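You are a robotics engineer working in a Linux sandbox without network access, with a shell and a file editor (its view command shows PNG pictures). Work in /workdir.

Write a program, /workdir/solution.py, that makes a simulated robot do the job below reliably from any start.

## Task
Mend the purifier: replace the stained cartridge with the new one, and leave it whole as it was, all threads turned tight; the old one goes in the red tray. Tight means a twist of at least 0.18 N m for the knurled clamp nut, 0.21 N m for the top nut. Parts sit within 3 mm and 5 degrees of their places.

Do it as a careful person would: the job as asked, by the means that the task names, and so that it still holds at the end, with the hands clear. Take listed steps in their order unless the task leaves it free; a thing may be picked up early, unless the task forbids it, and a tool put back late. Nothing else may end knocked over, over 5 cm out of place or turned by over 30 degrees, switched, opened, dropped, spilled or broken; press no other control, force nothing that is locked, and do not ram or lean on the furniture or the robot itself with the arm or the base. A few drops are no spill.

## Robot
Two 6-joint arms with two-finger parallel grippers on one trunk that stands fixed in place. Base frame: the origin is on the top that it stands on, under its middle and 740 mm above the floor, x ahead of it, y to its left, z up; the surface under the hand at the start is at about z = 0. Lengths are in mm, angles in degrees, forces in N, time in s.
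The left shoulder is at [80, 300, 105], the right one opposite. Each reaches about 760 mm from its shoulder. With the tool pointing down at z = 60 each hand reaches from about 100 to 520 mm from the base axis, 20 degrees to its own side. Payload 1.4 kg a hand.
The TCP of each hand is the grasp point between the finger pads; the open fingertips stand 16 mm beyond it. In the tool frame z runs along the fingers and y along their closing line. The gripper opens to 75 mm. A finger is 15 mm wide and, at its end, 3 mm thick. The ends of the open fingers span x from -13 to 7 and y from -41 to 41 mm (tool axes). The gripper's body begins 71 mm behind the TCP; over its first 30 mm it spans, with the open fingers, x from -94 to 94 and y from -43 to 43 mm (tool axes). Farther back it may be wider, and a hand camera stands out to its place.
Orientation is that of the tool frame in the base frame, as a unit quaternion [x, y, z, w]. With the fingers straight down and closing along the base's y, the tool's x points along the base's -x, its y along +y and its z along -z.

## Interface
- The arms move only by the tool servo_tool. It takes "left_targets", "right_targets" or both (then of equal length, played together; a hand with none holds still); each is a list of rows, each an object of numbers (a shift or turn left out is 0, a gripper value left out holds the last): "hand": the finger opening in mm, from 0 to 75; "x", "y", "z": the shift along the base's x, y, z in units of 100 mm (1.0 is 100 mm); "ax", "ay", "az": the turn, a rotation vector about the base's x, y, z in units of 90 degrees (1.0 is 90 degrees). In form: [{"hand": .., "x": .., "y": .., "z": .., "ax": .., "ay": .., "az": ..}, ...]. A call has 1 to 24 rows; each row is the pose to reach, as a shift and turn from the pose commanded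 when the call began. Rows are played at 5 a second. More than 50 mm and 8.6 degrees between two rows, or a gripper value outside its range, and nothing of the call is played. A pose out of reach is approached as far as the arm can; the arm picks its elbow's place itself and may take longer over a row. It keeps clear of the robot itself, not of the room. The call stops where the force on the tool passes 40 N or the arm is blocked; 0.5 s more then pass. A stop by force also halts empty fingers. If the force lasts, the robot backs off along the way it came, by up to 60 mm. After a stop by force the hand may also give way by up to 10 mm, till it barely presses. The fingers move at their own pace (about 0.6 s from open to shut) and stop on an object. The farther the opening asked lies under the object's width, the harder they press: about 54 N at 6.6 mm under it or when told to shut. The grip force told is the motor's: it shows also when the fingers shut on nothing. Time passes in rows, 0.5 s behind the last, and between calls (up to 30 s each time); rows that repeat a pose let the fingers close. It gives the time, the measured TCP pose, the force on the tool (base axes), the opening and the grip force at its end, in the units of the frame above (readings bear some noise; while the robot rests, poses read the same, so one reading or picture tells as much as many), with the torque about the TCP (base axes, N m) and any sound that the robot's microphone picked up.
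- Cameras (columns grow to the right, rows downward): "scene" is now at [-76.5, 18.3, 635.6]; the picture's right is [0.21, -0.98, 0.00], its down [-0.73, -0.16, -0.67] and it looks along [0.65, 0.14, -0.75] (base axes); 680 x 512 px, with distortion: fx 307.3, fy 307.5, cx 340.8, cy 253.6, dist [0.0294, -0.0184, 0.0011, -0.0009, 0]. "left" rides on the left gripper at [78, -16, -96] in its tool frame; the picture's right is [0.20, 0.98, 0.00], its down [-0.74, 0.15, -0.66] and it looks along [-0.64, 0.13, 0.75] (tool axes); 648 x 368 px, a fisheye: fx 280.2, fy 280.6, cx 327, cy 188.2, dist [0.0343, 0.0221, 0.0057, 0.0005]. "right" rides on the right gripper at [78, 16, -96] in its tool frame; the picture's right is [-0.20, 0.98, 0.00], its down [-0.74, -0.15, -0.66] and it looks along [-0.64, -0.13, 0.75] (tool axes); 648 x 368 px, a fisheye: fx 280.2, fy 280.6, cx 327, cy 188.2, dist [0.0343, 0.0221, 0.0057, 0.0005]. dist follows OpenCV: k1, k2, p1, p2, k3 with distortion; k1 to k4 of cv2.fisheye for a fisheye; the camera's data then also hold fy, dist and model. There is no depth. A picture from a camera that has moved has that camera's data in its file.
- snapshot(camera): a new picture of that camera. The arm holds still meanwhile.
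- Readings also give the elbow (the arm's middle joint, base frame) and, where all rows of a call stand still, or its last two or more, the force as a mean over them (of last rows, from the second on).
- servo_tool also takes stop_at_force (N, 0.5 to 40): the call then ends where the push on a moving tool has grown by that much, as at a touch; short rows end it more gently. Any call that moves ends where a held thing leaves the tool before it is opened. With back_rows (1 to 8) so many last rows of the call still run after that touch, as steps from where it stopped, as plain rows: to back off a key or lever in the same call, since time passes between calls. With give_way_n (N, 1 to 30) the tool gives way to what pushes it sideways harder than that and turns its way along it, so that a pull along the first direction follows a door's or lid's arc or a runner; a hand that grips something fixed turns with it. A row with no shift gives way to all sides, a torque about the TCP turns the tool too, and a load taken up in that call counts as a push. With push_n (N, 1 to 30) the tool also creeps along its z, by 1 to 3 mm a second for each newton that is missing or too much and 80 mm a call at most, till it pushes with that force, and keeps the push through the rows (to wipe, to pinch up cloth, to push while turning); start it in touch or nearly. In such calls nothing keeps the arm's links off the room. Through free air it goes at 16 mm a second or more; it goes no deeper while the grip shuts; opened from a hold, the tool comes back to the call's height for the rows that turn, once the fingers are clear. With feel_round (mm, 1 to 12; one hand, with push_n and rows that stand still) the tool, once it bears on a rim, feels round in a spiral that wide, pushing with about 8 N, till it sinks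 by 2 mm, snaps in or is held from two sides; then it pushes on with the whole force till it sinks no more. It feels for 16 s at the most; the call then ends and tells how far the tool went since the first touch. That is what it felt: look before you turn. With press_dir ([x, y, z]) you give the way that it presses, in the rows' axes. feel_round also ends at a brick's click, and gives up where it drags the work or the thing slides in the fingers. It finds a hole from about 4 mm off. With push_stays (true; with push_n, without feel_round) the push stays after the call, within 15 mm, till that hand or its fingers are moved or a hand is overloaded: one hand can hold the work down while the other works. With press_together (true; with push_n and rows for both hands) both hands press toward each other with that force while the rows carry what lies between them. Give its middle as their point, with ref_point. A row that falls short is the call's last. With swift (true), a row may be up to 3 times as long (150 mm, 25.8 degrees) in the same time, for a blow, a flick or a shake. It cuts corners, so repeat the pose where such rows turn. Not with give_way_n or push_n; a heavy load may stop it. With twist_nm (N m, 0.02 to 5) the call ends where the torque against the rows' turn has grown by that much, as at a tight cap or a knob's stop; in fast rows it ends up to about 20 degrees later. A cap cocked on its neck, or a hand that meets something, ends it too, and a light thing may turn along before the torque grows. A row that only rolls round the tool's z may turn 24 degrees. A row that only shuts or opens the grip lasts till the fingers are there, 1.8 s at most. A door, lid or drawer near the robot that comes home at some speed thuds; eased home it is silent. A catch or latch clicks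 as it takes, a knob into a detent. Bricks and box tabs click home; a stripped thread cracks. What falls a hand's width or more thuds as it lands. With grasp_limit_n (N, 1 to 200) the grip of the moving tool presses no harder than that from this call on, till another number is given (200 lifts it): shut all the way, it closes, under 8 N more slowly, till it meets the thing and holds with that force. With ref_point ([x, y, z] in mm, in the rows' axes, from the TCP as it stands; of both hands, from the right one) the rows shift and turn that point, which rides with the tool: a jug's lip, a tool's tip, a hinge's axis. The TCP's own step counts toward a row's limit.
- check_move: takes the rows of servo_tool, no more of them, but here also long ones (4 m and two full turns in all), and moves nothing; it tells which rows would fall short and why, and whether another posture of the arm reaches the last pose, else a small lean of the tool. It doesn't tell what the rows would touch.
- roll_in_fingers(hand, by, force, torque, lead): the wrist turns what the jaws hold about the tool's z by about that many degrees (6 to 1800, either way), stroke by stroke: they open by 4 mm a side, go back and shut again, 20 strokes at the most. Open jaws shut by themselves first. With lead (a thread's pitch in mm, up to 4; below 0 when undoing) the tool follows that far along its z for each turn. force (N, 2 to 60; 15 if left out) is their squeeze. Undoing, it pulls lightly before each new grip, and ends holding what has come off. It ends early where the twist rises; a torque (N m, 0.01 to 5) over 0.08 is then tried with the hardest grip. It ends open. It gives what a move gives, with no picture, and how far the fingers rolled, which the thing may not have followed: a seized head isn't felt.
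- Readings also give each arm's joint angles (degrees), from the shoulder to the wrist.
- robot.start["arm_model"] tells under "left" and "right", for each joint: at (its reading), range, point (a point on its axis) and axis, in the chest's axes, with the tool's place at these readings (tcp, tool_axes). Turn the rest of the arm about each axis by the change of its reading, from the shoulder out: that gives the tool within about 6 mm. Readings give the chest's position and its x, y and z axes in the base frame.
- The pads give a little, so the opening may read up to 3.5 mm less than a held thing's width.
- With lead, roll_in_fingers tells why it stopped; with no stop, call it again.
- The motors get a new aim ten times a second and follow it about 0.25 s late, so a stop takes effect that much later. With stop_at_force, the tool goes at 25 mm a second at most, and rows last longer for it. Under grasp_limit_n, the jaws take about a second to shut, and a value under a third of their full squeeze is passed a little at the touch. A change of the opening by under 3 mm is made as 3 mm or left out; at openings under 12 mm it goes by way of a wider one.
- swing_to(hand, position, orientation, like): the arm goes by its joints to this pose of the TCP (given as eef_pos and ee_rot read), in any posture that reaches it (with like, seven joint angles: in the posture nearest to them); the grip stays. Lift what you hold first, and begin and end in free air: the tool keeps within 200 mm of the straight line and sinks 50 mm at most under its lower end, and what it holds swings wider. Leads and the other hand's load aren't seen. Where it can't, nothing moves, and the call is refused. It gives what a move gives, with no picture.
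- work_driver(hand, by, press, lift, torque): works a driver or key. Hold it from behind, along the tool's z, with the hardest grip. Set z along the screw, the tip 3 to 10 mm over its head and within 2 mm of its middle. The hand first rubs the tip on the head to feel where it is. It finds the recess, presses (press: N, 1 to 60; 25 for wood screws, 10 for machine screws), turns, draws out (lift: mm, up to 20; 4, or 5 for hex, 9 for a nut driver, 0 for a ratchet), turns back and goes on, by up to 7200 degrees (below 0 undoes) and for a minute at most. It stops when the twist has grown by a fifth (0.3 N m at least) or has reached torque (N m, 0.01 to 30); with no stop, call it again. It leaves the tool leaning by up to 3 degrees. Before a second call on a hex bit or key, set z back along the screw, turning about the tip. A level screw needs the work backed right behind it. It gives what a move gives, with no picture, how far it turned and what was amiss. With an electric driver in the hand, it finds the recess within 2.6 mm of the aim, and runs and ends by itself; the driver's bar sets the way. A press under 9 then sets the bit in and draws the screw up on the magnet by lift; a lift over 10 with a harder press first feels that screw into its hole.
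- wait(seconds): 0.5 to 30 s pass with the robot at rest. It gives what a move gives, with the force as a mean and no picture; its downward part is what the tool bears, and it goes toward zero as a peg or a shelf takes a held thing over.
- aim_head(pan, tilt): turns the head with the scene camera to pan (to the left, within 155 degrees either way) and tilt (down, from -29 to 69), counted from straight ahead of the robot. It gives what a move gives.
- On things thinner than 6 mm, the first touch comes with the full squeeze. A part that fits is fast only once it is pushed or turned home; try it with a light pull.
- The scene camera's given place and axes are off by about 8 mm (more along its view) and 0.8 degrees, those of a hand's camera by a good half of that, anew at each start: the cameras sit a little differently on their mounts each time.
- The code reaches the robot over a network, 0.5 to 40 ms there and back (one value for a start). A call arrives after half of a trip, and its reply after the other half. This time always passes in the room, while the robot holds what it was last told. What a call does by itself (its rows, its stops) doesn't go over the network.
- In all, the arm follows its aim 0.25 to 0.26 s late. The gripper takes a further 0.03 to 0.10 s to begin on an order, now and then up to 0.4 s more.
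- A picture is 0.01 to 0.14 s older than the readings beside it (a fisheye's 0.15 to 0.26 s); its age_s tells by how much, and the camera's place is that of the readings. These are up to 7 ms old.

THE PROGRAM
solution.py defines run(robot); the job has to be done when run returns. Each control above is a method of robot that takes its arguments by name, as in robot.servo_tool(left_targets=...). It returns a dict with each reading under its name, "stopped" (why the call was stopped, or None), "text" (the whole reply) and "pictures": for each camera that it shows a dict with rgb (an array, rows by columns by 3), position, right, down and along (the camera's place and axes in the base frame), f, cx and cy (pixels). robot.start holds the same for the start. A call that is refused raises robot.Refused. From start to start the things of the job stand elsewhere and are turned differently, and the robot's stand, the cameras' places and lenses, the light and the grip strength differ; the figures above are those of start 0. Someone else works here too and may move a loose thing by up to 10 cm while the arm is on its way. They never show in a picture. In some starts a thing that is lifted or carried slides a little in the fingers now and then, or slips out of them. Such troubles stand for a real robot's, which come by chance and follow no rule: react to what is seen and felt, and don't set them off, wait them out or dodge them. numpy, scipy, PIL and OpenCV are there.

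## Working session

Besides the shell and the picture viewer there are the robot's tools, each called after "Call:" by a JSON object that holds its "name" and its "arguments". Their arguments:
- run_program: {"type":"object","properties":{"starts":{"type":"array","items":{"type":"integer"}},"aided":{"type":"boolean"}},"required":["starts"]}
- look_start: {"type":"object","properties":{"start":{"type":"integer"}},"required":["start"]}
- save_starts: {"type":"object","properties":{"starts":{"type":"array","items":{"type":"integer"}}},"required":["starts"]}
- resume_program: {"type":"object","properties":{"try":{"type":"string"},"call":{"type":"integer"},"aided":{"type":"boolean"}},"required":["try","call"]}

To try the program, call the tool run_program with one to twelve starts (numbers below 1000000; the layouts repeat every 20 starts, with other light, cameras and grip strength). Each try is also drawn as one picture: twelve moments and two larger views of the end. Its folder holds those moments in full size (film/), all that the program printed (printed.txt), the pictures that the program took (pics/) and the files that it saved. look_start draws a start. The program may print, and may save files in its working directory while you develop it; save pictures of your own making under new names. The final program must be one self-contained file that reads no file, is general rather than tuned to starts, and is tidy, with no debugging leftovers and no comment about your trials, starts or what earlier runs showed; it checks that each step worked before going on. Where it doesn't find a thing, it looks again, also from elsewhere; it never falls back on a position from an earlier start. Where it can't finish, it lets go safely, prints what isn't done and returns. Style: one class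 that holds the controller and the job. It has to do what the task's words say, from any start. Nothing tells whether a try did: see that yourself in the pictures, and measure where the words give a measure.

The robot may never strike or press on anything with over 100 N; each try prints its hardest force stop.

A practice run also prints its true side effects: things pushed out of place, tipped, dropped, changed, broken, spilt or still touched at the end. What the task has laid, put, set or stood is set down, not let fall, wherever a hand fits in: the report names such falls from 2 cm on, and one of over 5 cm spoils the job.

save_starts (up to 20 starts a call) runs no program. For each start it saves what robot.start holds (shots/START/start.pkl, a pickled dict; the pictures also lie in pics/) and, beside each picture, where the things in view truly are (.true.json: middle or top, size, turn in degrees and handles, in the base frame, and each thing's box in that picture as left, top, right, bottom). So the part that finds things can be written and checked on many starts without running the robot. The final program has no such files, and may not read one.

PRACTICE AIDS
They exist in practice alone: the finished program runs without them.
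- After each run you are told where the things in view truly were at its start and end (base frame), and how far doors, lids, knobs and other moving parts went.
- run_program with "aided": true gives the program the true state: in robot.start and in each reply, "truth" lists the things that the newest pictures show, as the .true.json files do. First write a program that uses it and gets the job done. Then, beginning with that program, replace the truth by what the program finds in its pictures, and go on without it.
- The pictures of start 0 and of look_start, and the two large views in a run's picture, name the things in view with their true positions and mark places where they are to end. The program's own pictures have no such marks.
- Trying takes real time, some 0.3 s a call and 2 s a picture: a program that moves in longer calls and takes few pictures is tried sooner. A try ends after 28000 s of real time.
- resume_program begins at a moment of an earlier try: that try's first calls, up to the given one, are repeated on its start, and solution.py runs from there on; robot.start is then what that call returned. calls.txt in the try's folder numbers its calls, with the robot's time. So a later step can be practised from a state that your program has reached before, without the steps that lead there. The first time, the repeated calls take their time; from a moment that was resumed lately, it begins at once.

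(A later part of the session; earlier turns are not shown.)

View /workdir/pics/a.png

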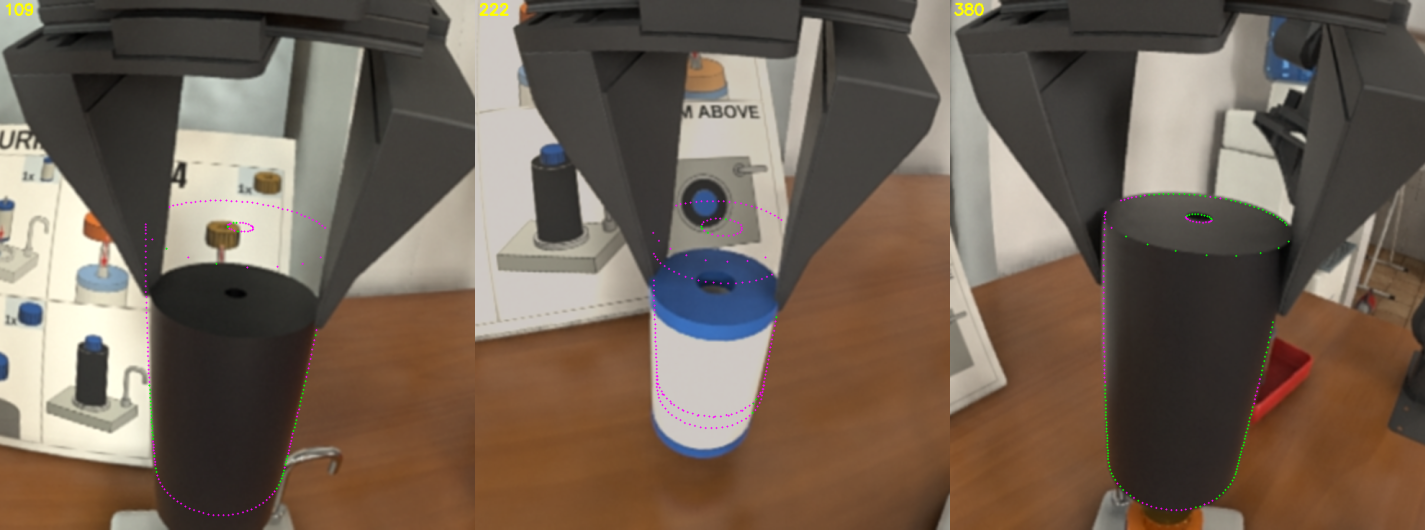

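```bash
cd /workdir; wc -l src/*.py; cat src/b_things.py src/e_arm.py
```

```text
  101 src/a_head.py
   73 src/b_things.py
  253 src/c_vision.py
  130 src/d_find.py
  151 src/e_arm.py
  445 src/f_class.py
  253 src/g_handle.py
  179 src/h_rod.py
   89 src/i_job.py
    4 src/j_run.py
 1678 total

# ---------------------------------------------------------------- the things

def cartridge(colour):
    return [cylinder(21.15, 28.4, 35, "blue", rims=(6.2, 21.15)), cylinder(20.9, -28.4, 28.4, colour),
            cylinder(21.15, -35, -28.4, "blue", rims=(6.2, 21.15))]


def part(solids, radius, height, seat, grip, width, ledges=(), lead=0.0):
    """A part's origin is its middle. seat: the height of its underside in the purifier; grip: how far
    under its top it is gripped; width: what the fingers then read; ledges: other heights of its underside
    where it can rest on the rod; lead: the pitch of its thread."""
    return Record(solids=solids, radius=radius, height=height, seat=seat, grip=grip, width=width, ledges=ledges,
                  lead=lead)


PARTS = {
    "top nut": part([cylinder(16.45, -9, 9, "blue", 1.5)], 16, 18, 134, 4.5, 30.5, [140], lead=1.0),
    "housing": part([cylinder(29, -55, 55, "black", rims=(4, 29))], 29, 110, 24, 18, 57, [30, 38]),
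    "clamp nut": part([cylinder(13.15, -7, 7, "brass", rims=(4.2, 13.15))], 13, 14, 106, 2, 24, [113], lead=1.25),
    "disc": part([cylinder(20.1, -6.3, 6, "orange", rims=(4.7, 20.1))], 20, 12, 94, 0, 36.5, [102, 118]),
    "old cartridge": part(cartridge("table"), 21, 70, 24, 14, 38, [32]),
    "new cartridge": part(cartridge("white"), 21, 70, 24, 14, 38, [32]),
}
ORDER = ["new cartridge", "disc", "clamp nut", "housing", "top nut"]
ROD_TIP = 144.0
THREAD_TURNS = 5.8
MOST_SETBACKS = 12
# The twist, in N m, that both nuts are tightened with.
TWIST = 0.3
# The foot stands loose: the variance of x, y and yaw that a piece of work on it adds.
DRIFT = np.diag([0.7, 0.7, 0.5]) ** 2
FOOT = box([-69.3, -56.15, 0], [69.3, 56.15, 22.8], "white", 9.1)
FRAME = [FOOT, cylinder(35.5, 22, 29.5, None, bore=31), cylinder(5.7, 22, 31, "blue", 1.5),
         cylinder(3.9, 30, 117, None, 1.0), cylinder(2.65, 113, ROD_TIP, None, 1.3)]
# The foot's outline doesn't tell on which of two corners the spout stands.
SPOUTS = {1: box([45, 25, 0], [100, 55, 112], None), -1: box([-100, -55, 0], [-45, -25, 112], None)}
SPOUT_FOOT = np.vstack([circle(4, 23.5, 16), circle(8, 23.5, 16)]) + [52, 39, 0]
TRAY, TRAY_FLOOR = [box([-65, -55, 0], [65, 55, 34], "red", 8)], 4.0
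BOARD = [box([-45, -45, 0], [45, 45, 8], "wood", 1), cylinder(6, 8, 20, None)]
LEAFLET, LEAFLET_LEAN = [box([0, -240, 0], [5, 240, 330], "white")], 36.0
BEHIND_LEAFLET = [box([0, -240, -150], [200, 240, 330], None)]
MAST = [cylinder(50, 0, 700, None)]
ARM_BASE = [cylinder(98, 0, 100, None), cylinder(55, 0, 160, None)]


def seated(name):
    """The solids of a part at its place in the purifier."""
    return [raised(solid, PARTS[name].seat + PARTS[name].height / 2) for solid in PARTS[name].solids]


# ---------------------------------------------------------------- the hands

HANDS = ("left", "right")
# The ways to travel, lowest first: the height to rise to, and whether to draw the hand in.
ROUTES = [(0, False), (150, False), (210, False), (280, False), (290, True)]
GRIP_POINT = np.array([-1.5, 0.0, 7.0])
MOUNTS = {"left": pose([78.3, -16.2, -96.1], [-34.38, -27.93, 74.69]),
          "right": pose([78.3, 16.2, -96.1], [-29.5, -36.25, 96.82])}
# Half hidden by the fingers, a held part is fitted this much too near to the camera.
HELD_DEPTH = 1.0
# Corners of a finger's outline in tool axes; y counts outward from its pad.
FINGER_BACK = np.array([[6.4, 0.2, 14.2], [7.2, 2.75, 14.2], [7.2, 7.6, -13.3], [7.4, 23.3, -51.4]])
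FINGER_FRONT = np.array([[6.4, 0.2, 14.2], [-4.6, -0.15, 13.15], [-32.9, 0.95, -18.6]])


def finger_distance(points, opening):
    """About how far points in tool axes lie outside the fingers and the gripper's body."""
    x, y, z = points[..., 0], np.abs(points[..., 1]) - opening / 2, points[..., 2]
    thickness = np.interp(z, [-70, -51, -13.3, 14.2], [25, 23.3, 7.6, 2.7])
    finger = np.max([z - 14.2, x - 7.2, 0.75 * (0.89 * (z - 13.2) - 4.6 - x), -y, y - thickness], axis=0)
    return np.minimum(finger, np.max([z + 68, x - 25, np.abs(points[..., 1]) - 65], axis=0))


# ---------------------------------------------------------------- the arms

JOINTS = [0, 1, 3, 4, 5, 6]
# An arm's error is a sum of joint offsets, sag of four joints, an offset of the tool, an offset
# of the base, and play that holds only near the present posture. These are their deviations.
PLAY = np.array([0.8, 0.8, 0.8, 0.3, 0.3, 0.3])
BACKLASH = 0.4
ERROR_SPREAD = np.r_[0.7, 0.7, 0.7, 1.5, 1.5, 2.5, [0.6] * 4, [1.5] * 3, [0.4] * 3, 12, 12, 2, 1.5, PLAY]


def make_arm(start, hand):
    model, chest = start["arm_model"][hand], np.array(start["chest position"])
    tool = pose(np.array(model["tcp"]) + chest)
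    tool[:3, :3] = Rotation.from_matrix(np.array(model["tool_axes"]).T).as_matrix()
    points = np.array(model["point"])[JOINTS] + chest
    return Record(rest=np.array(model["at"])[JOINTS], limits=np.array(model["range"])[JOINTS], tool=tool,
                  points=points, axes=unit(np.array(model["axis"])[JOINTS]), base=points[0] * [1, 1, 0],
                  side=1 if hand == "left" else -1, mount=MOUNTS[hand], joints=np.array(model["at"])[JOINTS],
                  error=np.zeros(len(ERROR_SPREAD)), doubt=np.diag(ERROR_SPREAD ** 2))


def forward(arm, joints):
    """The tool's pose at these joint angles, with a point on each joint's axis and that axis."""
    chain, points, axes = np.eye(4), np.empty((6, 3)), np.empty((6, 3))
    for k, (point, axis, angle) in enumerate(zip(arm.points, arm.axes, joints - arm.rest)):
        points[k], axes[k] = chain[:3, :3] @ point + chain[:3, 3], chain[:3, :3] @ axis
        step = pose(point, axis * angle)
        step[:3, 3] -= step[:3, :3] @ point
        chain = chain @ step
    return chain @ arm.tool, points, axes


def error_slopes(tool, points, axes):
    """How each term of the arm's error shifts and turns the tool; the first six are the joints'."""
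    slopes = np.zeros((6, len(ERROR_SPREAD)))
    slopes[:3, :6], slopes[3:, :6] = np.radians(np.cross(axes, tool[:3, 3] - points)).T, axes.T
    levers = tool[:3, 3] - 100 * tool[:3, 2] - points
    load = axes[:, 1] * levers[:, 0] - axes[:, 0] * levers[:, 1]
    slopes[:, 6:10] = slopes[:, 1:5] * load[1:5] / [300, 300, 100, 100]
    slopes[:3, 10:13] = slopes[3:, 13:16] = tool[:3, :3]
    slopes[:3, 16:19], slopes[:, 20:] = np.eye(3), np.eye(6)
    slopes[[0, 1, 5], 19] = np.radians(-tool[1, 3]), np.radians(tool[0, 3] - 280), 1
    return slopes


def true_tool(arm, joints):
    """Where the tool is believed to be at these joint readings, with the error and its slopes."""
    tool, points, axes = forward(arm, joints)
    slopes = error_slopes(tool, points, axes)
    error = slopes[:, :-6] @ arm.error[:-6] + play_kept(joints - arm.joints) * arm.error[-6:]
    return Record(pose=nudged(tool, error, tool[:3, 3]), error=error, slopes=slopes, points=points)


def solve_joints(arm, target, guess=None, margin=2.0):
    """The joint readings that truly put the tool at the target, or None if it is out of reach."""
    facing = -arm.side * bearing(target[:3, 3] - arm.base)
    joints = np.array([facing, 0, 90, 60, 90, 0] if guess is None else guess, float)
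    weights = np.array([1, 1, 1, 3.5, 3.5, 3.5])
    for _ in range(16):
        tool = true_tool(arm, joints)
        turn = np.degrees(cv2.Rodrigues(target[:3, :3] @ tool.pose[:3, :3].T)[0][:, 0])
        miss = weights * np.r_[target[:3, 3] - tool.pose[:3, 3], turn]
        if norm(miss) < 0.2:
            room = np.minimum(joints - arm.limits[:, 0], arm.limits[:, 1] - joints)
            return joints if room.min() > margin else None
        slopes = weights[:, None] * tool.slopes[:, :6]
        step = np.linalg.solve(slopes.T @ slopes + 0.01 * np.eye(6), slopes.T @ miss)
        joints += step * min(1, 35 / np.abs(step).max())
    return None


def play_kept(travel):
    """The play found in one posture says less the farther the joints turn from it."""
    return np.exp(-norm(travel) / 40)


def track_joints(arm, joints):
    kept = np.r_[np.ones(len(arm.error) - 6), np.full(6, play_kept(joints - arm.joints))]
    arm.joints, arm.error = joints, arm.error * kept
    arm.doubt = arm.doubt * np.outer(kept, kept) + np.diag((1 - kept ** 2) * ERROR_SPREAD ** 2)


def share_of(fit, prior, slopes, doubt):
    """A Kalman update: the part of a fit's change that falls to one of its causes, and the doubt left of it."""
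    gain = doubt @ slopes.T @ inv(prior)
    return gain @ fit.change, doubt - gain @ (prior - fit.covariance) @ gain.T


def hand_pose(point, heading, pitch):
    """The tool with its grip point here, its fingers down and leaning by pitch toward the heading."""
    return pose(point, [0, 0, heading]) @ pose(turn=[0, 180 - pitch, 0]) @ pose(-GRIP_POINT)


def heading_of(tool):
    return bearing(tool[:3, 1]) - 90


def grip_of(name, pitch):
    """The pose in tool axes of an upright part that is gripped at this pitch."""
    return inv(hand_pose((PARTS[name].height / 2 - PARTS[name].grip) * UP, 0, pitch))


def holding_upright(grip, middle, heading):
    """The tool's pose that has a part with this grip upright with its middle here."""
    return pose(middle, [0, 0, heading - heading_of(inv(grip))]) @ inv(grip)


def wide_for(name):
    return min(75.0, 2 * PARTS[name].radius + 22)


def lifted(transform, height):
    return pose(height * UP) @ transform


def hand_spheres(arm, opening):
    """Spheres (x, y, z, radius) that cover the hand: those of the fingers, and those of the rest."""
    finger = np.array([[1, 1, 9, 6], [-3, 2, -3, 9], [-8, 4, -20, 12], [-26, 4, -24, 10], [-6, 12, -48, 15],
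                       [-42, 9, -50, 14], [-78, 10, -72, 15]]) + [0, opening / 2, 0, 0]
    body = [[x, y, -88, 20] for x in (-74, -35, 5) for y in (-45, 0, 45)]
    body += [[0, 0, -135, 36], [0, 0, -185, 42], [45, 0, -125, 22], [84, -17 * arm.side, -104, 30]]
    return np.vstack([finger, finger * [1, -1, 1, 1]]), np.array(body, float)


def clearances(tools, spheres, obstacles):
    """For each of the tool's poses, how far the spheres stay from the obstacles."""
    centres = np.array([moved(tool, spheres[:, :3]) for tool in tools])
    gaps = [solid.distance(local) for placed, solids in obstacles for local in [moved(inv(placed), centres)]
            for solid in solids]
    return (np.min(gaps, axis=0) - spheres[:, 3]).min(1)


def steps_between(first, last, length, angle):
    """Poses on the straight way from the first to the last, no farther apart than length and angle."""
    shift, turn = last[:3, 3] - first[:3, 3], turn_of(last @ inv(first))
    count = int(max(norm(shift) / length, norm(turn) / angle)) + 1
    return [nudged(first, np.r_[shift, turn] * k / count, first[:3, 3]) for k in range(1, count + 1)]


def joint_steps(arm, first, last, length, angle):
    """Like steps_between, along the straight way in joint angles."""
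    count = 1
    while True:
        tools = [true_tool(arm, joints).pose for joints in np.linspace(first, last, count + 1)]
        excess = max(max(norm(b[:3, 3] - a[:3, 3]) / length, norm(turn_of(b @ inv(a))) / angle)
                     for a, b in zip(tools, tools[1:]))
        if excess <= 1:
            return tools[1:]
        count = int(count * excess) + 1
```

```bash
cd /workdir; cat src/f_class.py
```

```text
# ---------------------------------------------------------------- the job

class Mender:
    """Drives the robot through the job. A step that goes wrong raises RuntimeError and is tried again."""

    def __init__(self, robot):
        self.robot, self.reading = robot, dict(robot.start)
        self.arms = {hand: make_arm(robot.start, hand) for hand in HANDS}
        self.aims = {hand: self.read_pose(hand) for hand in HANDS}
        self.purifier = self.tray = self.board = self.leaflet = self.held = self.dropped = self.retried = None
        self.drift, self.spout_ends = np.zeros((3, 3)), list(SPOUTS)
        self.stack, self.above_seat = ["old cartridge", *ORDER[1:]], 0.0
        self.loose, self.fitted, self.missed = {}, [], []
        self.spots, self.margins = np.zeros((0, 3)), np.zeros(0)
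        self.surveyed, self.mapped, self.repeats = False, False, 0

    # ------------------------------------------------------------ moving

    def call(self, control, **arguments):
        reply = getattr(self.robot, control)(**arguments)
        self.reading.update(reply)
        for hand, arm in self.arms.items():
            track_joints(arm, np.array(self.reading[hand + "_joint angles"])[JOINTS])
        return reply

    def read_pose(self, hand):
        result = pose(self.reading[hand + "_eef_pos"])
        result[:3, :3] = Rotation.from_quat(self.reading[hand + "_ee_rot"]).as_matrix()
        return result

    def opening(self, hand):
        return self.reading[hand + "_gripper_width"]

    def load_of(self, hand):
        return self.held if self.held and self.held.hand == hand else None

    def tool(self, hand):
        """Where the hand truly is, as far as known."""
        arm, read = self.arms[hand], self.read_pose(hand)
        return nudged(read, true_tool(arm, arm.joints).error, read[:3, 3])

    def play(self, hand, targets, openings=None, touching=False, **options):
        """Pass through these true poses, one a row; openings maps rows to finger openings.

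        A hand that is touching something is off its aim, so its rows count from the aim, not the reading."""
        arm, joints = self.arms[hand], self.arms[hand].joints
        aims = []
        for target in targets:
            joints = solve_joints(arm, target, joints, margin=-3)
            if joints is None:
                raise RuntimeError(f"the {hand} hand can't reach")
            aims.append(nudged(target, -true_tool(arm, joints).error, target[:3, 3]))
        origin = self.aims[hand] if touching else self.read_pose(hand)
        for first in range(0, len(aims), 24):
            rows = []
            for index, aim in enumerate(aims[first:first + 24], first):
                change = np.r_[(aim[:3, 3] - origin[:3, 3]) / 100, turn_of(aim @ inv(origin)) / 90]
                rows.append(dict(zip(("x", "y", "z", "ax", "ay", "az"), change.tolist())))
                if openings and index in openings:
                    rows[-1]["hand"] = float(openings[index])
            reply = self.call("servo_tool", **{hand + "_targets": rows}, **options)
            origin = self.aims[hand] = self.read_pose(hand) if reply["stopped"] else aim
            self.check_hold(hand, reply["stopped"] or "")
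            if reply["stopped"]:
                return reply["stopped"]
        return None

    def check_hold(self, hand, stop):
        held = self.load_of(hand)
        if held and ("left the tool" in stop or self.opening(hand) < PARTS[held.name].width - 5):
            self.held, self.dropped = None, Record(name=held.name, hand=hand, pose=self.tool(hand) @ held.grip)
            raise RuntimeError(f"the {held.name} slipped out of the fingers")

    def slide(self, hand, target, step=25.0, **options):
        """Go straight to the target by so many mm a row."""
        return self.play(hand, [*steps_between(self.tool(hand), target, step, 6), target], **options)

    def lift(self, hand, height):
        """Go straight up by this much, or as far as the arm reaches."""
        arm, tool = self.arms[hand], self.tool(hand)
        while height > 0 and solve_joints(arm, lifted(tool, height), arm.joints, margin=-1) is None:
            height -= 4
        return self.slide(hand, lifted(tool, max(height, 0)), 12)

    def settle(self, hand, target, tolerance=0.6):
        """Go straight to the target through free air, and make up for the arm's sag."""
        for _ in range(3):
            miss = inv(target) @ self.tool(hand)
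            if norm(miss[:3, 3]) < tolerance and norm(turn_of(miss)) < tolerance:
                break
            if self.slide(hand, target):
                raise RuntimeError(f"the {hand} hand was stopped")

    def trim(self, hand, axes=1):
        """Let the free hand's later aims make up for half of its present miss along and about these axes."""
        aim, read = self.aims[hand], self.read_pose(hand)
        miss = np.r_[read[:3, 3] - aim[:3, 3], turn_of(read @ inv(aim))]
        self.aims[hand] = nudged(aim, np.clip(miss, -2, 2) * axes / 2, aim[:3, 3])

    def set_fingers(self, hand, opening, **options):
        self.call("servo_tool", **{hand + "_targets": [{"hand": float(opening)}]}, **options)

    def obstacles(self, hand, ignored=()):
        """What this hand must keep clear of; ignored may name loose parts, the "stack" and the "tray"."""
        other = self.tool("right" if hand == "left" else "left")
        things = [(np.eye(4), MAST), (other, [box([-95, -65, -230], [110, 65, 15], None)]),
                  (pose(self.arms[hand].base), ARM_BASE)]
        things += [(placed, PARTS[name].solids) for name, placed in self.loose.items() if name not in ignored]
        if self.purifier is not None:
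            tower = [] if "stack" in ignored else [cylinder(30, 0, self.purifier_top(), None)]
            things.append((self.purifier, [FOOT, *(SPOUTS[end] for end in self.spout_ends), *tower]))
        if self.tray is not None and "tray" not in ignored:
            things.append((self.tray, TRAY))
        if self.board is not None:
            things.append((self.board, BOARD))
        if self.leaflet is not None:
            things.append((self.leaflet, BEHIND_LEAFLET))
        return things

    def room(self, hand, tools, opening, ignored=(), load=None):
        """For each pose, the gap between the hand with its load and the things round it."""
        fingers, body = hand_spheres(self.arms[hand], opening)
        spheres = np.vstack([fingers, body])
        if load:
            points = moved(load.grip, np.vstack([solid.core[::6] for solid in PARTS[load.name].solids]))
            spheres = np.vstack([spheres, np.c_[points, np.zeros(len(points))]])
        above_table = clearances(tools, body, [(np.eye(4), [box([-900, -900, -500], [900, 900, 8], None)])])
        return np.minimum(clearances(tools, spheres, self.obstacles(hand, ignored)), above_table)

    def waypoints(self, hand, tool, joints, height, draw_in):
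        """Joint angles that rise from this pose toward the height, and then perhaps draw the hand in."""
        arm, points = self.arms[hand], [joints]
        for rise in np.arange(20, height - tool[2, 3] + 20, 20):
            higher = solve_joints(arm, lifted(tool, rise), points[-1])
            if higher is None:
                break
            points = [joints, higher]
        if draw_in:
            outward = tool[:3, 3] * [1, 1, 0] - arm.base
            place = arm.base + unit(outward) * np.clip(norm(outward), 260, 330) + height * UP
            points.append(solve_joints(arm, hand_pose(place, bearing(outward), 38)))
        return [point for point in points if point is not None]

    def leave_rod(self, hand):
        """If the fingers or their load are round the rod, lift them straight off it."""
        for _ in range(4):
            tool = self.tool(hand)
            if self.purifier is None or norm(tool[:2, 3] - self.purifier[:2, 3]) > 35:
                return
            lowest = self.underside() if self.load_of(hand) else tool[2, 3] - 18
            rise = self.purifier_top() + 10 - lowest
            if rise < 6:
                return
            if self.lift(hand, rise):
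                break
        raise RuntimeError(f"the {hand} hand is caught on the rod")

    def purifier_top(self):
        return 152 + self.above_seat if "top nut" in self.stack else ROD_TIP

    def travel(self, hand, goal, opening=None):
        """Go to the goal by the lowest route that keeps clear of everything."""
        self.leave_rod(hand)
        arm, start = self.arms[hand], self.tool(hand)
        end = solve_joints(arm, goal, margin=0)
        if end is None:
            raise RuntimeError(f"the {hand} hand can't reach")
        load, routes = self.load_of(hand), []
        for height, draw_in in ROUTES[2 * (self.repeats % 3):]:
            route = self.waypoints(hand, start, arm.joints, height, draw_in)
            route += self.waypoints(hand, goal, end, height, draw_in)[::-1]
            tools = [start] + [tool for a, b in zip(route, route[1:]) for tool in joint_steps(arm, a, b, 15, 8)]
            gaps = self.room(hand, tools, max(opening or 0, self.opening(hand)), load=load)
            way = np.r_[0, np.cumsum([norm(b[:3, 3] - a[:3, 3]) for a, b in zip(tools, tools[1:])])]
            wanted = np.minimum(28, np.minimum(gaps[0] + 0.15 * way, gaps[-1] + 0.15 * (way[-1] - way)))
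            routes.append((np.min(gaps - wanted), route))
            if routes[-1][0] > -2:
                break
        _, route = max(routes, key=lambda option: option[0])
        tools = [tool for a, b in zip(route, route[1:]) for tool in joint_steps(arm, a, b, 25 if load else 40, 7.5)]
        if self.play(hand, [*tools, goal], None if opening is None else {0: opening}):
            raise RuntimeError(f"the {hand} hand was stopped on its way")
        self.settle(hand, goal, 3.0)
        if norm(self.tool(hand)[:3, 3] - goal[:3, 3]) > 8:
            raise RuntimeError(f"the {hand} hand fell short")

    def lookout(self, hand, azimuth=10.0, turn=0.0, reach=215.0):
        """A pose above everything from which the hand's camera overlooks the table."""
        arm = self.arms[hand]
        place = moved(pose(arm.base, [0, 0, arm.side * azimuth]), [reach, 0, 190])
        return hand_pose(place, arm.side * (azimuth + turn), 16 + (reach - 215) / 15)

    def rest(self, hand):
        if norm(self.tool(hand)[:3, 3] - self.lookout(hand)[:3, 3]) > 30:
            self.travel(hand, self.lookout(hand), None if self.load_of(hand) else 75)

    # ------------------------------------------------------------ seeing

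    def look(self, camera):
        picture = self.call("snapshot", camera=camera)["pictures"][camera]
        if camera == "scene":
            return make_view(picture, given_pose(picture))
        tool = self.tool(camera)
        return make_view(picture, tool @ self.arms[camera].mount, tool, self.opening(camera))

    def calibrate(self, hand):
        """Find how the camera sits on the hand from where the fingers show in its picture."""
        arm, fits = self.arms[hand], []
        for opening in (75, 45, 60):
            self.set_fingers(hand, opening)
            view = self.look(hand)
            edges = finger_edges(view)
            prior = spread([2.5, 2.5, 6], 0.3, view.pose)
            fit = fit_edges(view, lambda *_: edges, view.tool, prior, view.pose[:3, 3], (24, 12, 12, 8, 5, 3, 2, 2))
            if fit.support > 0.7:
                fits.append(inv(fit.pose) @ view.pose)
        if not fits:
            raise RuntimeError(f"the {hand} camera doesn't show the fingers")
        change = np.mean([np.r_[fit[:3, 3] - arm.mount[:3, 3], turn_of(fit @ inv(arm.mount))] for fit in fits], 0)
        arm.mount = nudged(arm.mount, change, arm.mount[:3, 3])

    def purifier_solids(self):
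        """The solids of the purifier as it stands; a topmost part that is off its seat is left out."""
        names = self.stack[:-1] if self.above_seat else self.stack
        if "housing" in self.stack:
            return FRAME[:2] + FRAME[4:] + [solid for name in names[3:] for solid in seated(name)]
        return FRAME + [solid for name in names for solid in seated(name)]

    def screens(self, view, ignored=()):
        """The known things that may hide others in this view."""
        things = [(placed, PARTS[name].solids) for name, placed in self.loose.items() if name not in ignored]
        if self.purifier is not None and "stack" not in ignored:
            things.append((self.purifier, self.purifier_solids()))
        if self.leaflet is not None:
            things.append((self.leaflet, LEAFLET))
        if self.held and self.held.name not in ignored:
            things.append((self.tool(self.held.hand) @ self.held.grip, PARTS[self.held.name].solids))
        return things

    def sight_purifier(self, hand, view):
        """Correct the arm's error, the view's pose and the purifier's drift by where the purifier shows.

        Gives the number of edge points that agree, or 0 if it isn't made out."""
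        arm, foot = self.arms[hand], self.purifier[:3, 3]
        arm.doubt[-6:-3, -6:-3] += BACKLASH ** 2 * np.eye(3)
        slopes, drifts = true_tool(arm, arm.joints).slopes, np.eye(6)[:, [0, 1, 5]]
        drifts[:3, 2] = np.radians(np.cross(UP, view.tool[:3, 3] - foot))
        prior = slopes @ arm.doubt @ slopes.T + drifts @ self.drift @ drifts.T
        reach = 60 if np.trace(prior[:3, :3]) > 40 else 16
        screens = [screen for screen in self.screens(view, ["stack"])
                   if norm(screen[0][:2, 3] - view.pose[:2, 3]) < norm(foot[:2] - view.pose[:2, 3]) + 60]
        fit = fit_body(view, self.purifier_solids(), self.purifier, prior, screens, view.tool[:3, 3],
                       (reach, 12, 8, 5, 3, 2, 2))
        if fit.support < 0.5 or fit.count < (25 if fit.support > 0.7 and reach < 20 else 50):
            return 0
        correction, arm.doubt = share_of(fit, prior, -slopes, arm.doubt)
        (x, y, yaw), self.drift = share_of(fit, prior, drifts, self.drift)
        arm.error += correction
        self.purifier = nudged(self.purifier, np.array([x, y, 0, 0, 0, yaw]), foot)
        view.tool = self.tool(hand)
        view.pose = view.tool @ arm.mount
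        return fit.count

    def spot_on_rod(self, name, view):
        """Whether the view shows the part on top of the others on the rod; notes how far above its seat."""
        size, usable = PARTS[name], open_pixels(view, self.screens(view, ["stack", name]))
        seat, found = self.purifier @ pose((size.seat + size.height / 2) * UP), []
        for height in (0, *np.subtract(size.ledges, size.seat)):
            fit = fit_body(view, size.solids, lifted(seat, height), spread([1, 1, 3], 1), [(self.purifier, FRAME)])
            likeness = resemblance(view, size.solids, fit.pose, usable)
            found.append((fit.support * (0.3 + 0.7 * likeness), fit.pose[2, 3] - seat[2, 3]))
        score, height = max(found)
        if score > 0.3:
            self.above_seat = height
        return score > 0.3

    def measure_grip(self, view):
        """Find how the held part now sits in the fingers: it may have slid down or swung."""
        held, pivot = self.held, moved(view.tool, GRIP_POINT)

        def fitted(slid, swing, doubt, reach):
            start = nudged(view.tool @ held.grip, np.r_[-slid * UP, swing * view.tool[:3, 1]], pivot)
            prior = spread([4, 1, 4], [1, doubt, 1], view.tool)
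            return fit_body(view, PARTS[held.name].solids, start, prior, (), pivot, (reach, 6, 6, 4, 3, 2, 2))

        best = fitted(0, 0, 1.5, 6)
        needed = 1.25 * best.count
        for swing, slid in product((0, -14, 14, -28, 28), (0, 7, 14, 21, -7)):
            if best.support > 0.8:
                break
            fit = fitted(slid, swing, 6 if swing else 2.5, 12)
            if fit.support > 0.62 and fit.count > needed:
                best, needed = fit, fit.count
        if best.support > 0.4:
            held.grip = inv(view.tool) @ pose(HELD_DEPTH * unit(best.pose[:3, 3] - view.pose[:3, 3])) @ best.pose
        return best.support

    def floor_at(self, point):
        """The height of what a thing would rest on here; None off the table, in the robot or behind the leaflet."""
        point = point * [1, 1, 0]
        posts = [np.zeros(3), *(arm.base for arm in self.arms.values())]
        if not (-120 < point[0] < 660 and abs(point[1]) < 700) or norm(posts - point, axis=1).min() < 65:
            return None
        if self.leaflet is not None and BEHIND_LEAFLET[0].distance(moved(inv(self.leaflet), point)) < -10:
            return None
        if self.purifier is not None and FOOT.distance(moved(inv(self.purifier), point + 11 * UP)) < 0:
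            return 23.0
        return 2.0

    def spot_part(self, name, view, least=0.45):
        """Look for a loose part in this view and note where it is; least is the lowest score that counts."""
        size, last = PARTS[name], self.loose.get(name)
        fits = find_body(view, size.solids, stances_of(name), self.floor_at, self.screens(view, [name]), last)
        for fit in fits:
            if size.height < 2 * size.radius and abs(fit.pose[2, 2]) < 0.7:
                fit.score *= 0.8
            elif last is not None and norm(fit.pose[:3, 3] - last[:3, 3]) < 10:
                fit.score += 0.15
            fit.score -= 0.15 * sum(norm(fit.pose[:2, 3] - place[:2]) < 30 for place in self.missed)
        fit = max((fit for fit in fits if fit.support > 0.55), key=lambda fit: fit.score, default=None)
        if fit is None or fit.score < least:
            return False
        middle, axis = fit.pose[:3, 3], fit.pose[:3, 2]
        if abs(axis[2]) > 0.7:
            self.loose[name] = pose(middle)
        else:
            axis = -axis if last is not None and axis @ last[:3, 2] < 0 else axis
            self.loose[name] = pose(middle, [0, 0, bearing(axis)]) @ pose(turn=[0, 90, 0])
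        return True

    def find_flat(self, solids, view, last=None):
        """The pose of a thing that stands flat on the table, or None."""
        fits = find_body(view, solids, FLAT_STANCES, self.floor_at, self.screens(view), last)
        if not fits or fits[0].score < 0.55:
            return None
        return pose(fits[0].pose[:3, 3] * [1, 1, 0], [0, 0, bearing(fits[0].pose[:3, 0])])

    def spot_tray(self, view):
        found = self.find_flat(TRAY, view, self.tray)
        self.tray = self.tray if found is None else found
        return found is not None

    def spot_purifier(self, view):
        solids = [solid for name in self.stack[3:] for solid in seated(name)][::-1] + [FOOT]
        if "top nut" not in self.stack:
            solids = self.purifier_solids()
        fits = find_body(view, solids, FLAT_STANCES, lambda point: self.floor_at(point) and 2.0)
        if not fits or fits[0].score < 0.55:
            return False
        self.purifier = pose(fits[0].pose[:3, 3] * [1, 1, 0], [0, 0, bearing(fits[0].pose[:3, 0])])
        self.spout_ends = list(SPOUTS)
        return True

    def spot_spout(self, view):
        """If one of the two corners of the foot shows plain, the spout is on the other one."""
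        for end in SPOUTS:
            patch = moved(self.purifier, SPOUT_FOOT * [end, end, 1])
            grey = sampled(view.image, pixels(view, patch)).mean(1)
            if unhidden(view, patch, self.screens(view)).all() and grey.std() < 0.045 * grey.mean():
                self.spout_ends = [-end]

    def viewpoints(self):
        """Views of the table from one place after another."""
        free = [hand for hand in HANDS if not self.load_of(hand)]
        for hand in free:
            self.rest(hand)
        yield from (self.look(camera) for camera in ("scene", *free))
        for pan in (25, -25, 0):
            self.call("aim_head", pan=pan, tilt=52)
            yield self.look("scene")
        for azimuth, turn in ((-25, 0), (-50, -30), (-30, 45), (35, 15), (10, -60)):
            for hand in free:
                self.travel(hand, self.lookout(hand, azimuth, turn), 75)
                view = self.look(hand)
                if self.purifier is not None:
                    self.sight_purifier(hand, view)
                yield view
                self.rest(hand)

    def seek(self, name, spot):
        if not any(spot(view) for view in self.viewpoints()):
            raise RuntimeError(f"the {name} is nowhere to be seen")

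    def seek_part(self, name):
        """Look for a part all over the table, with less trust in the places where it has been missed."""
        if not any(self.spot_part(name, view, 0.6) for view in self.viewpoints()):
            self.missed = self.missed[:-1]
            self.seek(name, lambda view: self.spot_part(name, view))

    def seek_purifier(self, hand):
        """Find the purifier again when it isn't where it was."""
        self.seek("purifier", self.spot_purifier)
        self.drift = 200 * DRIFT
        self.face_purifier(hand)
        raise RuntimeError("the purifier was not where it was expected")

    def map_table(self):
        """Look over the table from above: where the things are, and the spots where it is bare."""
        for hand in HANDS:
            self.rest(hand)
        self.call("aim_head", pan=0, tilt=52)
        view = self.look("scene")
        if (leaflet := find_leaflet(view)) is not None:
            self.leaflet = leaflet
        for name in self.loose if self.surveyed else ["new cartridge"]:
            self.spot_part(name, view, 0.6)
        if (board := self.find_flat(BOARD, view, self.board)) is not None:
            self.board = board
        self.spot_tray(view)
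        grid = np.stack([*np.mgrid[60:561:10, -540:541:10], np.zeros((51, 109))], -1)
        bare = cv2.medianBlur(bare_table(view, grid)[0].astype(np.uint8), 3)
        margins = 10 * cv2.distanceTransform(np.pad(bare, 1), cv2.DIST_L2, 5)[1:-1:2, 1:-1:2]
        self.spots, self.margins, self.mapped = grid[::2, ::2].reshape(-1, 3), margins.ravel(), True

    def survey(self):
        """Calibrate the hands and find the things of the job."""
        self.call("aim_head", pan=0, tilt=52)
        for hand in HANDS:
            if self.tool(hand)[2, 3] < 150:
                self.slide(hand, pose([-70, 0, 25]) @ self.tool(hand), 35)
            self.travel(hand, self.lookout(hand))
            self.calibrate(hand)
        self.seek("purifier", self.spot_purifier)
        self.map_table()
        if self.tray is None:
            self.seek("red tray", self.spot_tray)
        if "new cartridge" not in self.loose:
            self.seek_part("new cartridge")
        for hand in HANDS:
            self.face_purifier(hand)
            self.rest(hand)
        self.surveyed = True

    def face_purifier(self, hand):
        """Take this hand's bearings on the purifier from a safe distance."""
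        arm = self.arms[hand]
        toward = self.purifier[:3, 3] - arm.base
        for turn, back in ((0, 110), (20, 110), (-20, 60)):
            reach = np.clip(norm(toward) - back, 215, 330)
            self.travel(hand, self.lookout(hand, arm.side * bearing(toward), turn, reach))
            view = self.look(hand)
            if self.sight_purifier(hand, view):
                return self.spot_spout(view)
        raise RuntimeError(f"the {hand} camera doesn't make out the purifier")
```

```bash
cd /workdir; cat src/g_handle.py
```

```text
    # ------------------------------------------------------------ planning

    def on_rod(self, name):
        """A place: where the part's middle is, how far it is lifted from there, and what it may be near."""
        size = PARTS[name]
        return Record(middle=self.purifier[:3, 3] + (size.seat + size.height / 2) * UP,
                      rise=ROD_TIP + 14 - size.seat, ignored=["stack", name], turning=size.lead > 0)

    def on_table(self, name, middle):
        return Record(middle=middle, rise=PARTS[name].grip + 32, ignored=[name], turning=False)

    def in_tray(self, name):
        return Record(middle=self.tray[:3, 3] + (TRAY_FLOOR + PARTS[name].height / 2) * UP,
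                      rise=55, ignored=["tray", name], turning=False)

    def swing(self, hand, name, grip, middle, heading):
        """The headings between which the hand can turn a nut here."""
        arm, ends = self.arms[hand], []
        for sense in (-1, 1):
            joints, reached = None, heading
            for trial in heading + sense * np.arange(0, 81, 8):
                tool = holding_upright(grip, middle + 10 * UP, trial)
                joints = solve_joints(arm, tool, joints, margin=4)
                if joints is None or self.room(hand, [lifted(tool, -10)], 45, ["stack", name])[0] < 10:
                    break
                reached = trial
            ends.append(reached)
        return ends

    def plan_place(self, hand, name, grip, place):
        """The best heading for having the part upright at the place: the tool's pose and a cost, or None."""
        arm, best = self.arms[hand], None
        outward = place.middle * [1, 1, 0] - arm.base
        favoured = bearing(outward) + (0, 40, -40)[self.repeats % 3]
        for offset in sorted(range(-165, 181, 15), key=abs) if norm(outward) < 620 else []:
            if best and best.cost < abs(offset) / 10:
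                break
            tool = holding_upright(grip, place.middle, favoured + offset)
            if moved(tool, [0, 0, 100])[:2] @ unit(outward)[:2] < tool[:2, 3] @ unit(outward)[:2] - 45:
                continue
            joints = solve_joints(arm, tool, margin=4)
            if joints is None or solve_joints(arm, lifted(tool, place.rise), joints) is None:
                continue
            tools = [lifted(tool, rise) for rise in np.linspace(0, place.rise, 4)]
            gap = self.room(hand, tools, wide_for(name), place.ignored).min()
            cost = abs(offset) / 10 + max(0, 30 - gap) ** 2 / 40
            if gap > 3 and (not best or cost < best.cost):
                best = Record(hand=hand, grip=grip, tool=tool, cost=cost)
        if best:
            best.cost += max(0, norm(outward) - 330) / 25
        if best and place.turning:
            first, last = self.swing(hand, name, grip, place.middle, heading_of(best.tool))
            best.cost += 2000 / (last - first + 1) - 12
        return best

    def plan_carry(self, name, *places):
        """The hand, grip and tool pose at the first place that suit all the places best, or None."""
        options = []
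        for hand in HANDS:
            for pitch in (20, 26, 32, 38, 44, 14):
                plans, cost = [], abs(pitch - 20) / 3
                for place in places:
                    if all(plans) and all(cost < option[0] for option in options):
                        plans.append(self.plan_place(hand, name, grip_of(name, pitch), place))
                        cost += plans[-1].cost if plans[-1] else np.inf
                if len(plans) == len(places) and all(plans):
                    options.append((cost, plans[0]))
        return min(options, key=lambda option: option[0])[1] if options else None

    def plan_parking(self, hand, name, grip, fetcher):
        """A bare spot of the table for the part, clear of everything and handy for the hand that fetches it."""
        size, spots = PARTS[name], self.spots
        gaps = clearances([pose(spot + 15 * UP) for spot in spots], np.zeros((1, 4)), self.obstacles(hand, [name]))
        reach = {side: norm(spots - self.arms[side].base, axis=1) for side in (hand, fetcher)}
        costs = np.maximum(0, 100 + size.radius - gaps) / 6 + np.maximum(0, 55 - self.margins) / 2
        costs += norm(spots - self.purifier[:3, 3], axis=1) / 70
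        costs += sum(np.maximum(0, np.abs(distance - 310) - 40) / 8 for distance in reach.values())
        usable = (np.minimum(gaps - 10, self.margins) > size.radius + 15) & (np.abs(reach[hand] - 340) < 160)
        best = None
        for index in [k for k in np.argsort(costs) if usable[k]][:120]:
            if best and best.cost < costs[index] + 2:
                break
            place = self.on_table(name, spots[index] + size.height / 2 * UP)
            plan = self.plan_place(hand, name, grip, place)
            if plan and (not best or plan.cost + costs[index] < best.cost):
                best = Record(place=place, tool=plan.tool, cost=plan.cost + costs[index])
        return best

    def plan_standing(self, name, fetcher):
        """A grip on a lying part from which a quarter turn about the closing line stands it up, or None."""
        size, lying, options = PARTS[name], self.loose[name], []
        for hand in HANDS:
            for down in (lying[:3, 2], -lying[:3, 2]):
                point = lying[:3, 3] - down * max(0, size.height / 2 - 16) + 2 * UP
                for pitch in (38, 32, -42, -50, -58):
                    tool = hand_pose(point, bearing(down * pitch), pitch)
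                    joints = solve_joints(self.arms[hand], tool, margin=4)
                    if joints is None or solve_joints(self.arms[hand], lifted(tool, 70), joints) is None:
                        continue
                    gap = self.room(hand, [lifted(tool, rise) for rise in (0, 25, 50)], wide_for(name), [name]).min()
                    grip = inv(tool) @ pose(lying[:3, 3], [0, 0, bearing(down)]) @ pose(turn=[0, -90, 0])
                    parking = self.plan_parking(hand, name, grip, fetcher) if gap > 3 else None
                    if parking:
                        cost = parking.cost + max(0, 30 - gap) ** 2 / 40 + np.abs(joints[4:] - [90, 0]).sum() / 30
                        options.append(Record(hand=hand, grip=grip, tool=tool, cost=cost))
        return min(options, key=lambda option: option.cost, default=None)

    # ------------------------------------------------------------ taking and setting down

    def begin(self, plan, rise, name):
        """Bring the planned hand, open, above its part; the other one makes way."""
        self.rest("right" if plan.hand == "left" else "left")
        self.travel(plan.hand, lifted(plan.tool, rise), wide_for(name))

    def shut(self, hand, name, grip, rise):
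        """Grip the part; fingers that miss it are opened and lifted clear."""
        self.set_fingers(hand, 0)
        if abs(self.opening(hand) - PARTS[name].width) > 4:
            self.set_fingers(hand, wide_for(name))
            self.lift(hand, rise)
            raise RuntimeError(f"the fingers missed the {name}")
        self.held = Record(name=name, hand=hand, grip=grip)

    def let_go(self, rise):
        """Open the fingers and lift them clear."""
        hand, name, self.held = self.held.hand, self.held.name, None
        self.set_fingers(hand, wide_for(name))
        self.lift(hand, rise)

    def miss(self, name):
        """The part is not to be had where it was thought to be: look for it again."""
        self.missed.append(self.loose[name][:3, 3])
        self.seek_part(name)

    def take(self, name, plan):
        """Close in on a loose part, looking on the way, and lift it. False if it has to be planned anew."""
        hand, planned, rise = plan.hand, self.loose[name], PARTS[name].grip + 32
        self.begin(plan, rise, name)
        for height, allowed in ((rise, 30), (0, 7)):
            before = self.loose[name]
            if not self.spot_part(name, self.look(hand)) and height:
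                self.miss(name)
                return False
            change = inv(before) @ self.loose[name]
            if norm(change[:3, 3]) > allowed or tilt_of(change) > 15:
                self.lift(hand, rise - height)
                return False
            target = self.loose[name] @ inv(planned) @ plan.tool
            if height:
                self.settle(hand, lifted(target, height), 2.0)
            self.settle(hand, target, 2.0 if height else 0.8)
        self.shut(hand, name, plan.grip, rise)
        del self.loose[name]
        self.missed = []
        self.lift(hand, rise)
        self.measure_grip(self.look(hand))
        return True

    def press_down(self, hand, target, deepest):
        """Sink to the target and on till the hand stops following; how far above the target it bears."""
        for depth in np.arange(2, deepest + 1, 4):
            self.slide(hand, lifted(target, -depth), 4, touching=depth > 2)
            height = self.tool(hand)[2, 3] - target[2, 3]
            if height + depth > 2.5:
                return height
        return -np.inf

    def set_down(self, place, heading):
        """Stand the held part at the place, which it is already above, and let go."""
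        hand, name = self.held.hand, self.held.name
        target = holding_upright(self.held.grip, place.middle, heading)
        self.settle(hand, lifted(target, 7), 1.5)
        if not -9 < self.press_down(hand, target, 12) < 6:
            self.lift(hand, place.rise)
            return False
        self.loose[name] = pose((self.tool(hand) @ self.held.grip)[:3, 3])
        self.let_go(place.rise)
        return True

    def park(self, fetcher=None):
        """Stand the held part on a bare spot of the table."""
        hand, name = self.held.hand, self.held.name
        for attempt in range(8):
            grip = self.held.grip
            plan = self.plan_parking(hand, name, grip, fetcher or hand)
            if plan is None:
                break
            self.travel(hand, lifted(plan.tool, plan.place.rise))
            view, spot = self.look(hand), plan.place.middle * [1, 1, 0]
            self.measure_grip(view)
            if attempt < 3 and tilt_of(inv(grip) @ self.held.grip) > 6:
                continue
            patch = spot + np.vstack([circle(radius, 0, 24) for radius in (10, 25, 40)])
            bare, seen = bare_table(view, patch, self.screens(view))
            if attempt > 4 or bare.sum() >= 0.85 * seen.sum() - 2:
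                if self.set_down(plan.place, heading_of(plan.tool)):
                    return
            self.margins = np.minimum(self.margins, norm(self.spots - spot, axis=1) - 20)
        raise RuntimeError(f"there is no room to set the {name} down")

    def hand_for(self, name, place):
        plan = self.plan_carry(name, place)
        if plan is None:
            raise RuntimeError(f"no hand can take the {name} to its place")
        return plan.hand

    def stand_up(self, name, destination):
        """Stand a lying part on its end."""
        fetcher = self.hand_for(name, destination)
        for _ in range(6):
            if tilt_of(self.loose[name]) < 45:
                return
            plan = self.plan_standing(name, fetcher)
            if plan is None:
                self.miss(name)
            elif self.take(name, plan):
                self.park(fetcher)
        raise RuntimeError(f"the {name} could not be stood up")

    def pick_up(self, name, destination):
        """Get a loose part upright into a hand that can take it to the destination."""
        for _ in range(8):
            if tilt_of(self.loose[name]) > 45:
                self.stand_up(name, destination)
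            source = self.on_table(name, self.loose[name][:3, 3])
            direct = self.plan_carry(name, source, destination)
            plan = direct or self.plan_carry(name, source)
            if plan is None:
                self.miss(name)
            elif self.take(name, plan):
                if direct:
                    return
                self.park(self.hand_for(name, destination))
        raise RuntimeError(f"the {name} could not be picked up")

    def discard(self):
        """Stand the held part in the red tray, or park it for a hand that can."""
        hand, name = self.held.hand, self.held.name
        for _ in range(4):
            place = self.in_tray(name)
            plan = self.plan_place(hand, name, self.held.grip, place)
            if plan is None:
                return self.park(self.hand_for(name, place))
            self.travel(hand, lifted(plan.tool, place.rise))
            view = self.look(hand)
            self.measure_grip(view)
            if not self.spot_tray(view):
                self.seek("red tray", self.spot_tray)
            elif norm(self.in_tray(name).middle - place.middle) < 25:
                if self.set_down(self.in_tray(name), heading_of(plan.tool)):
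                    return self.spot_part(name, self.look(hand)) or self.seek_part(name)
        raise RuntimeError(f"the {name} could not be set in the tray")
```

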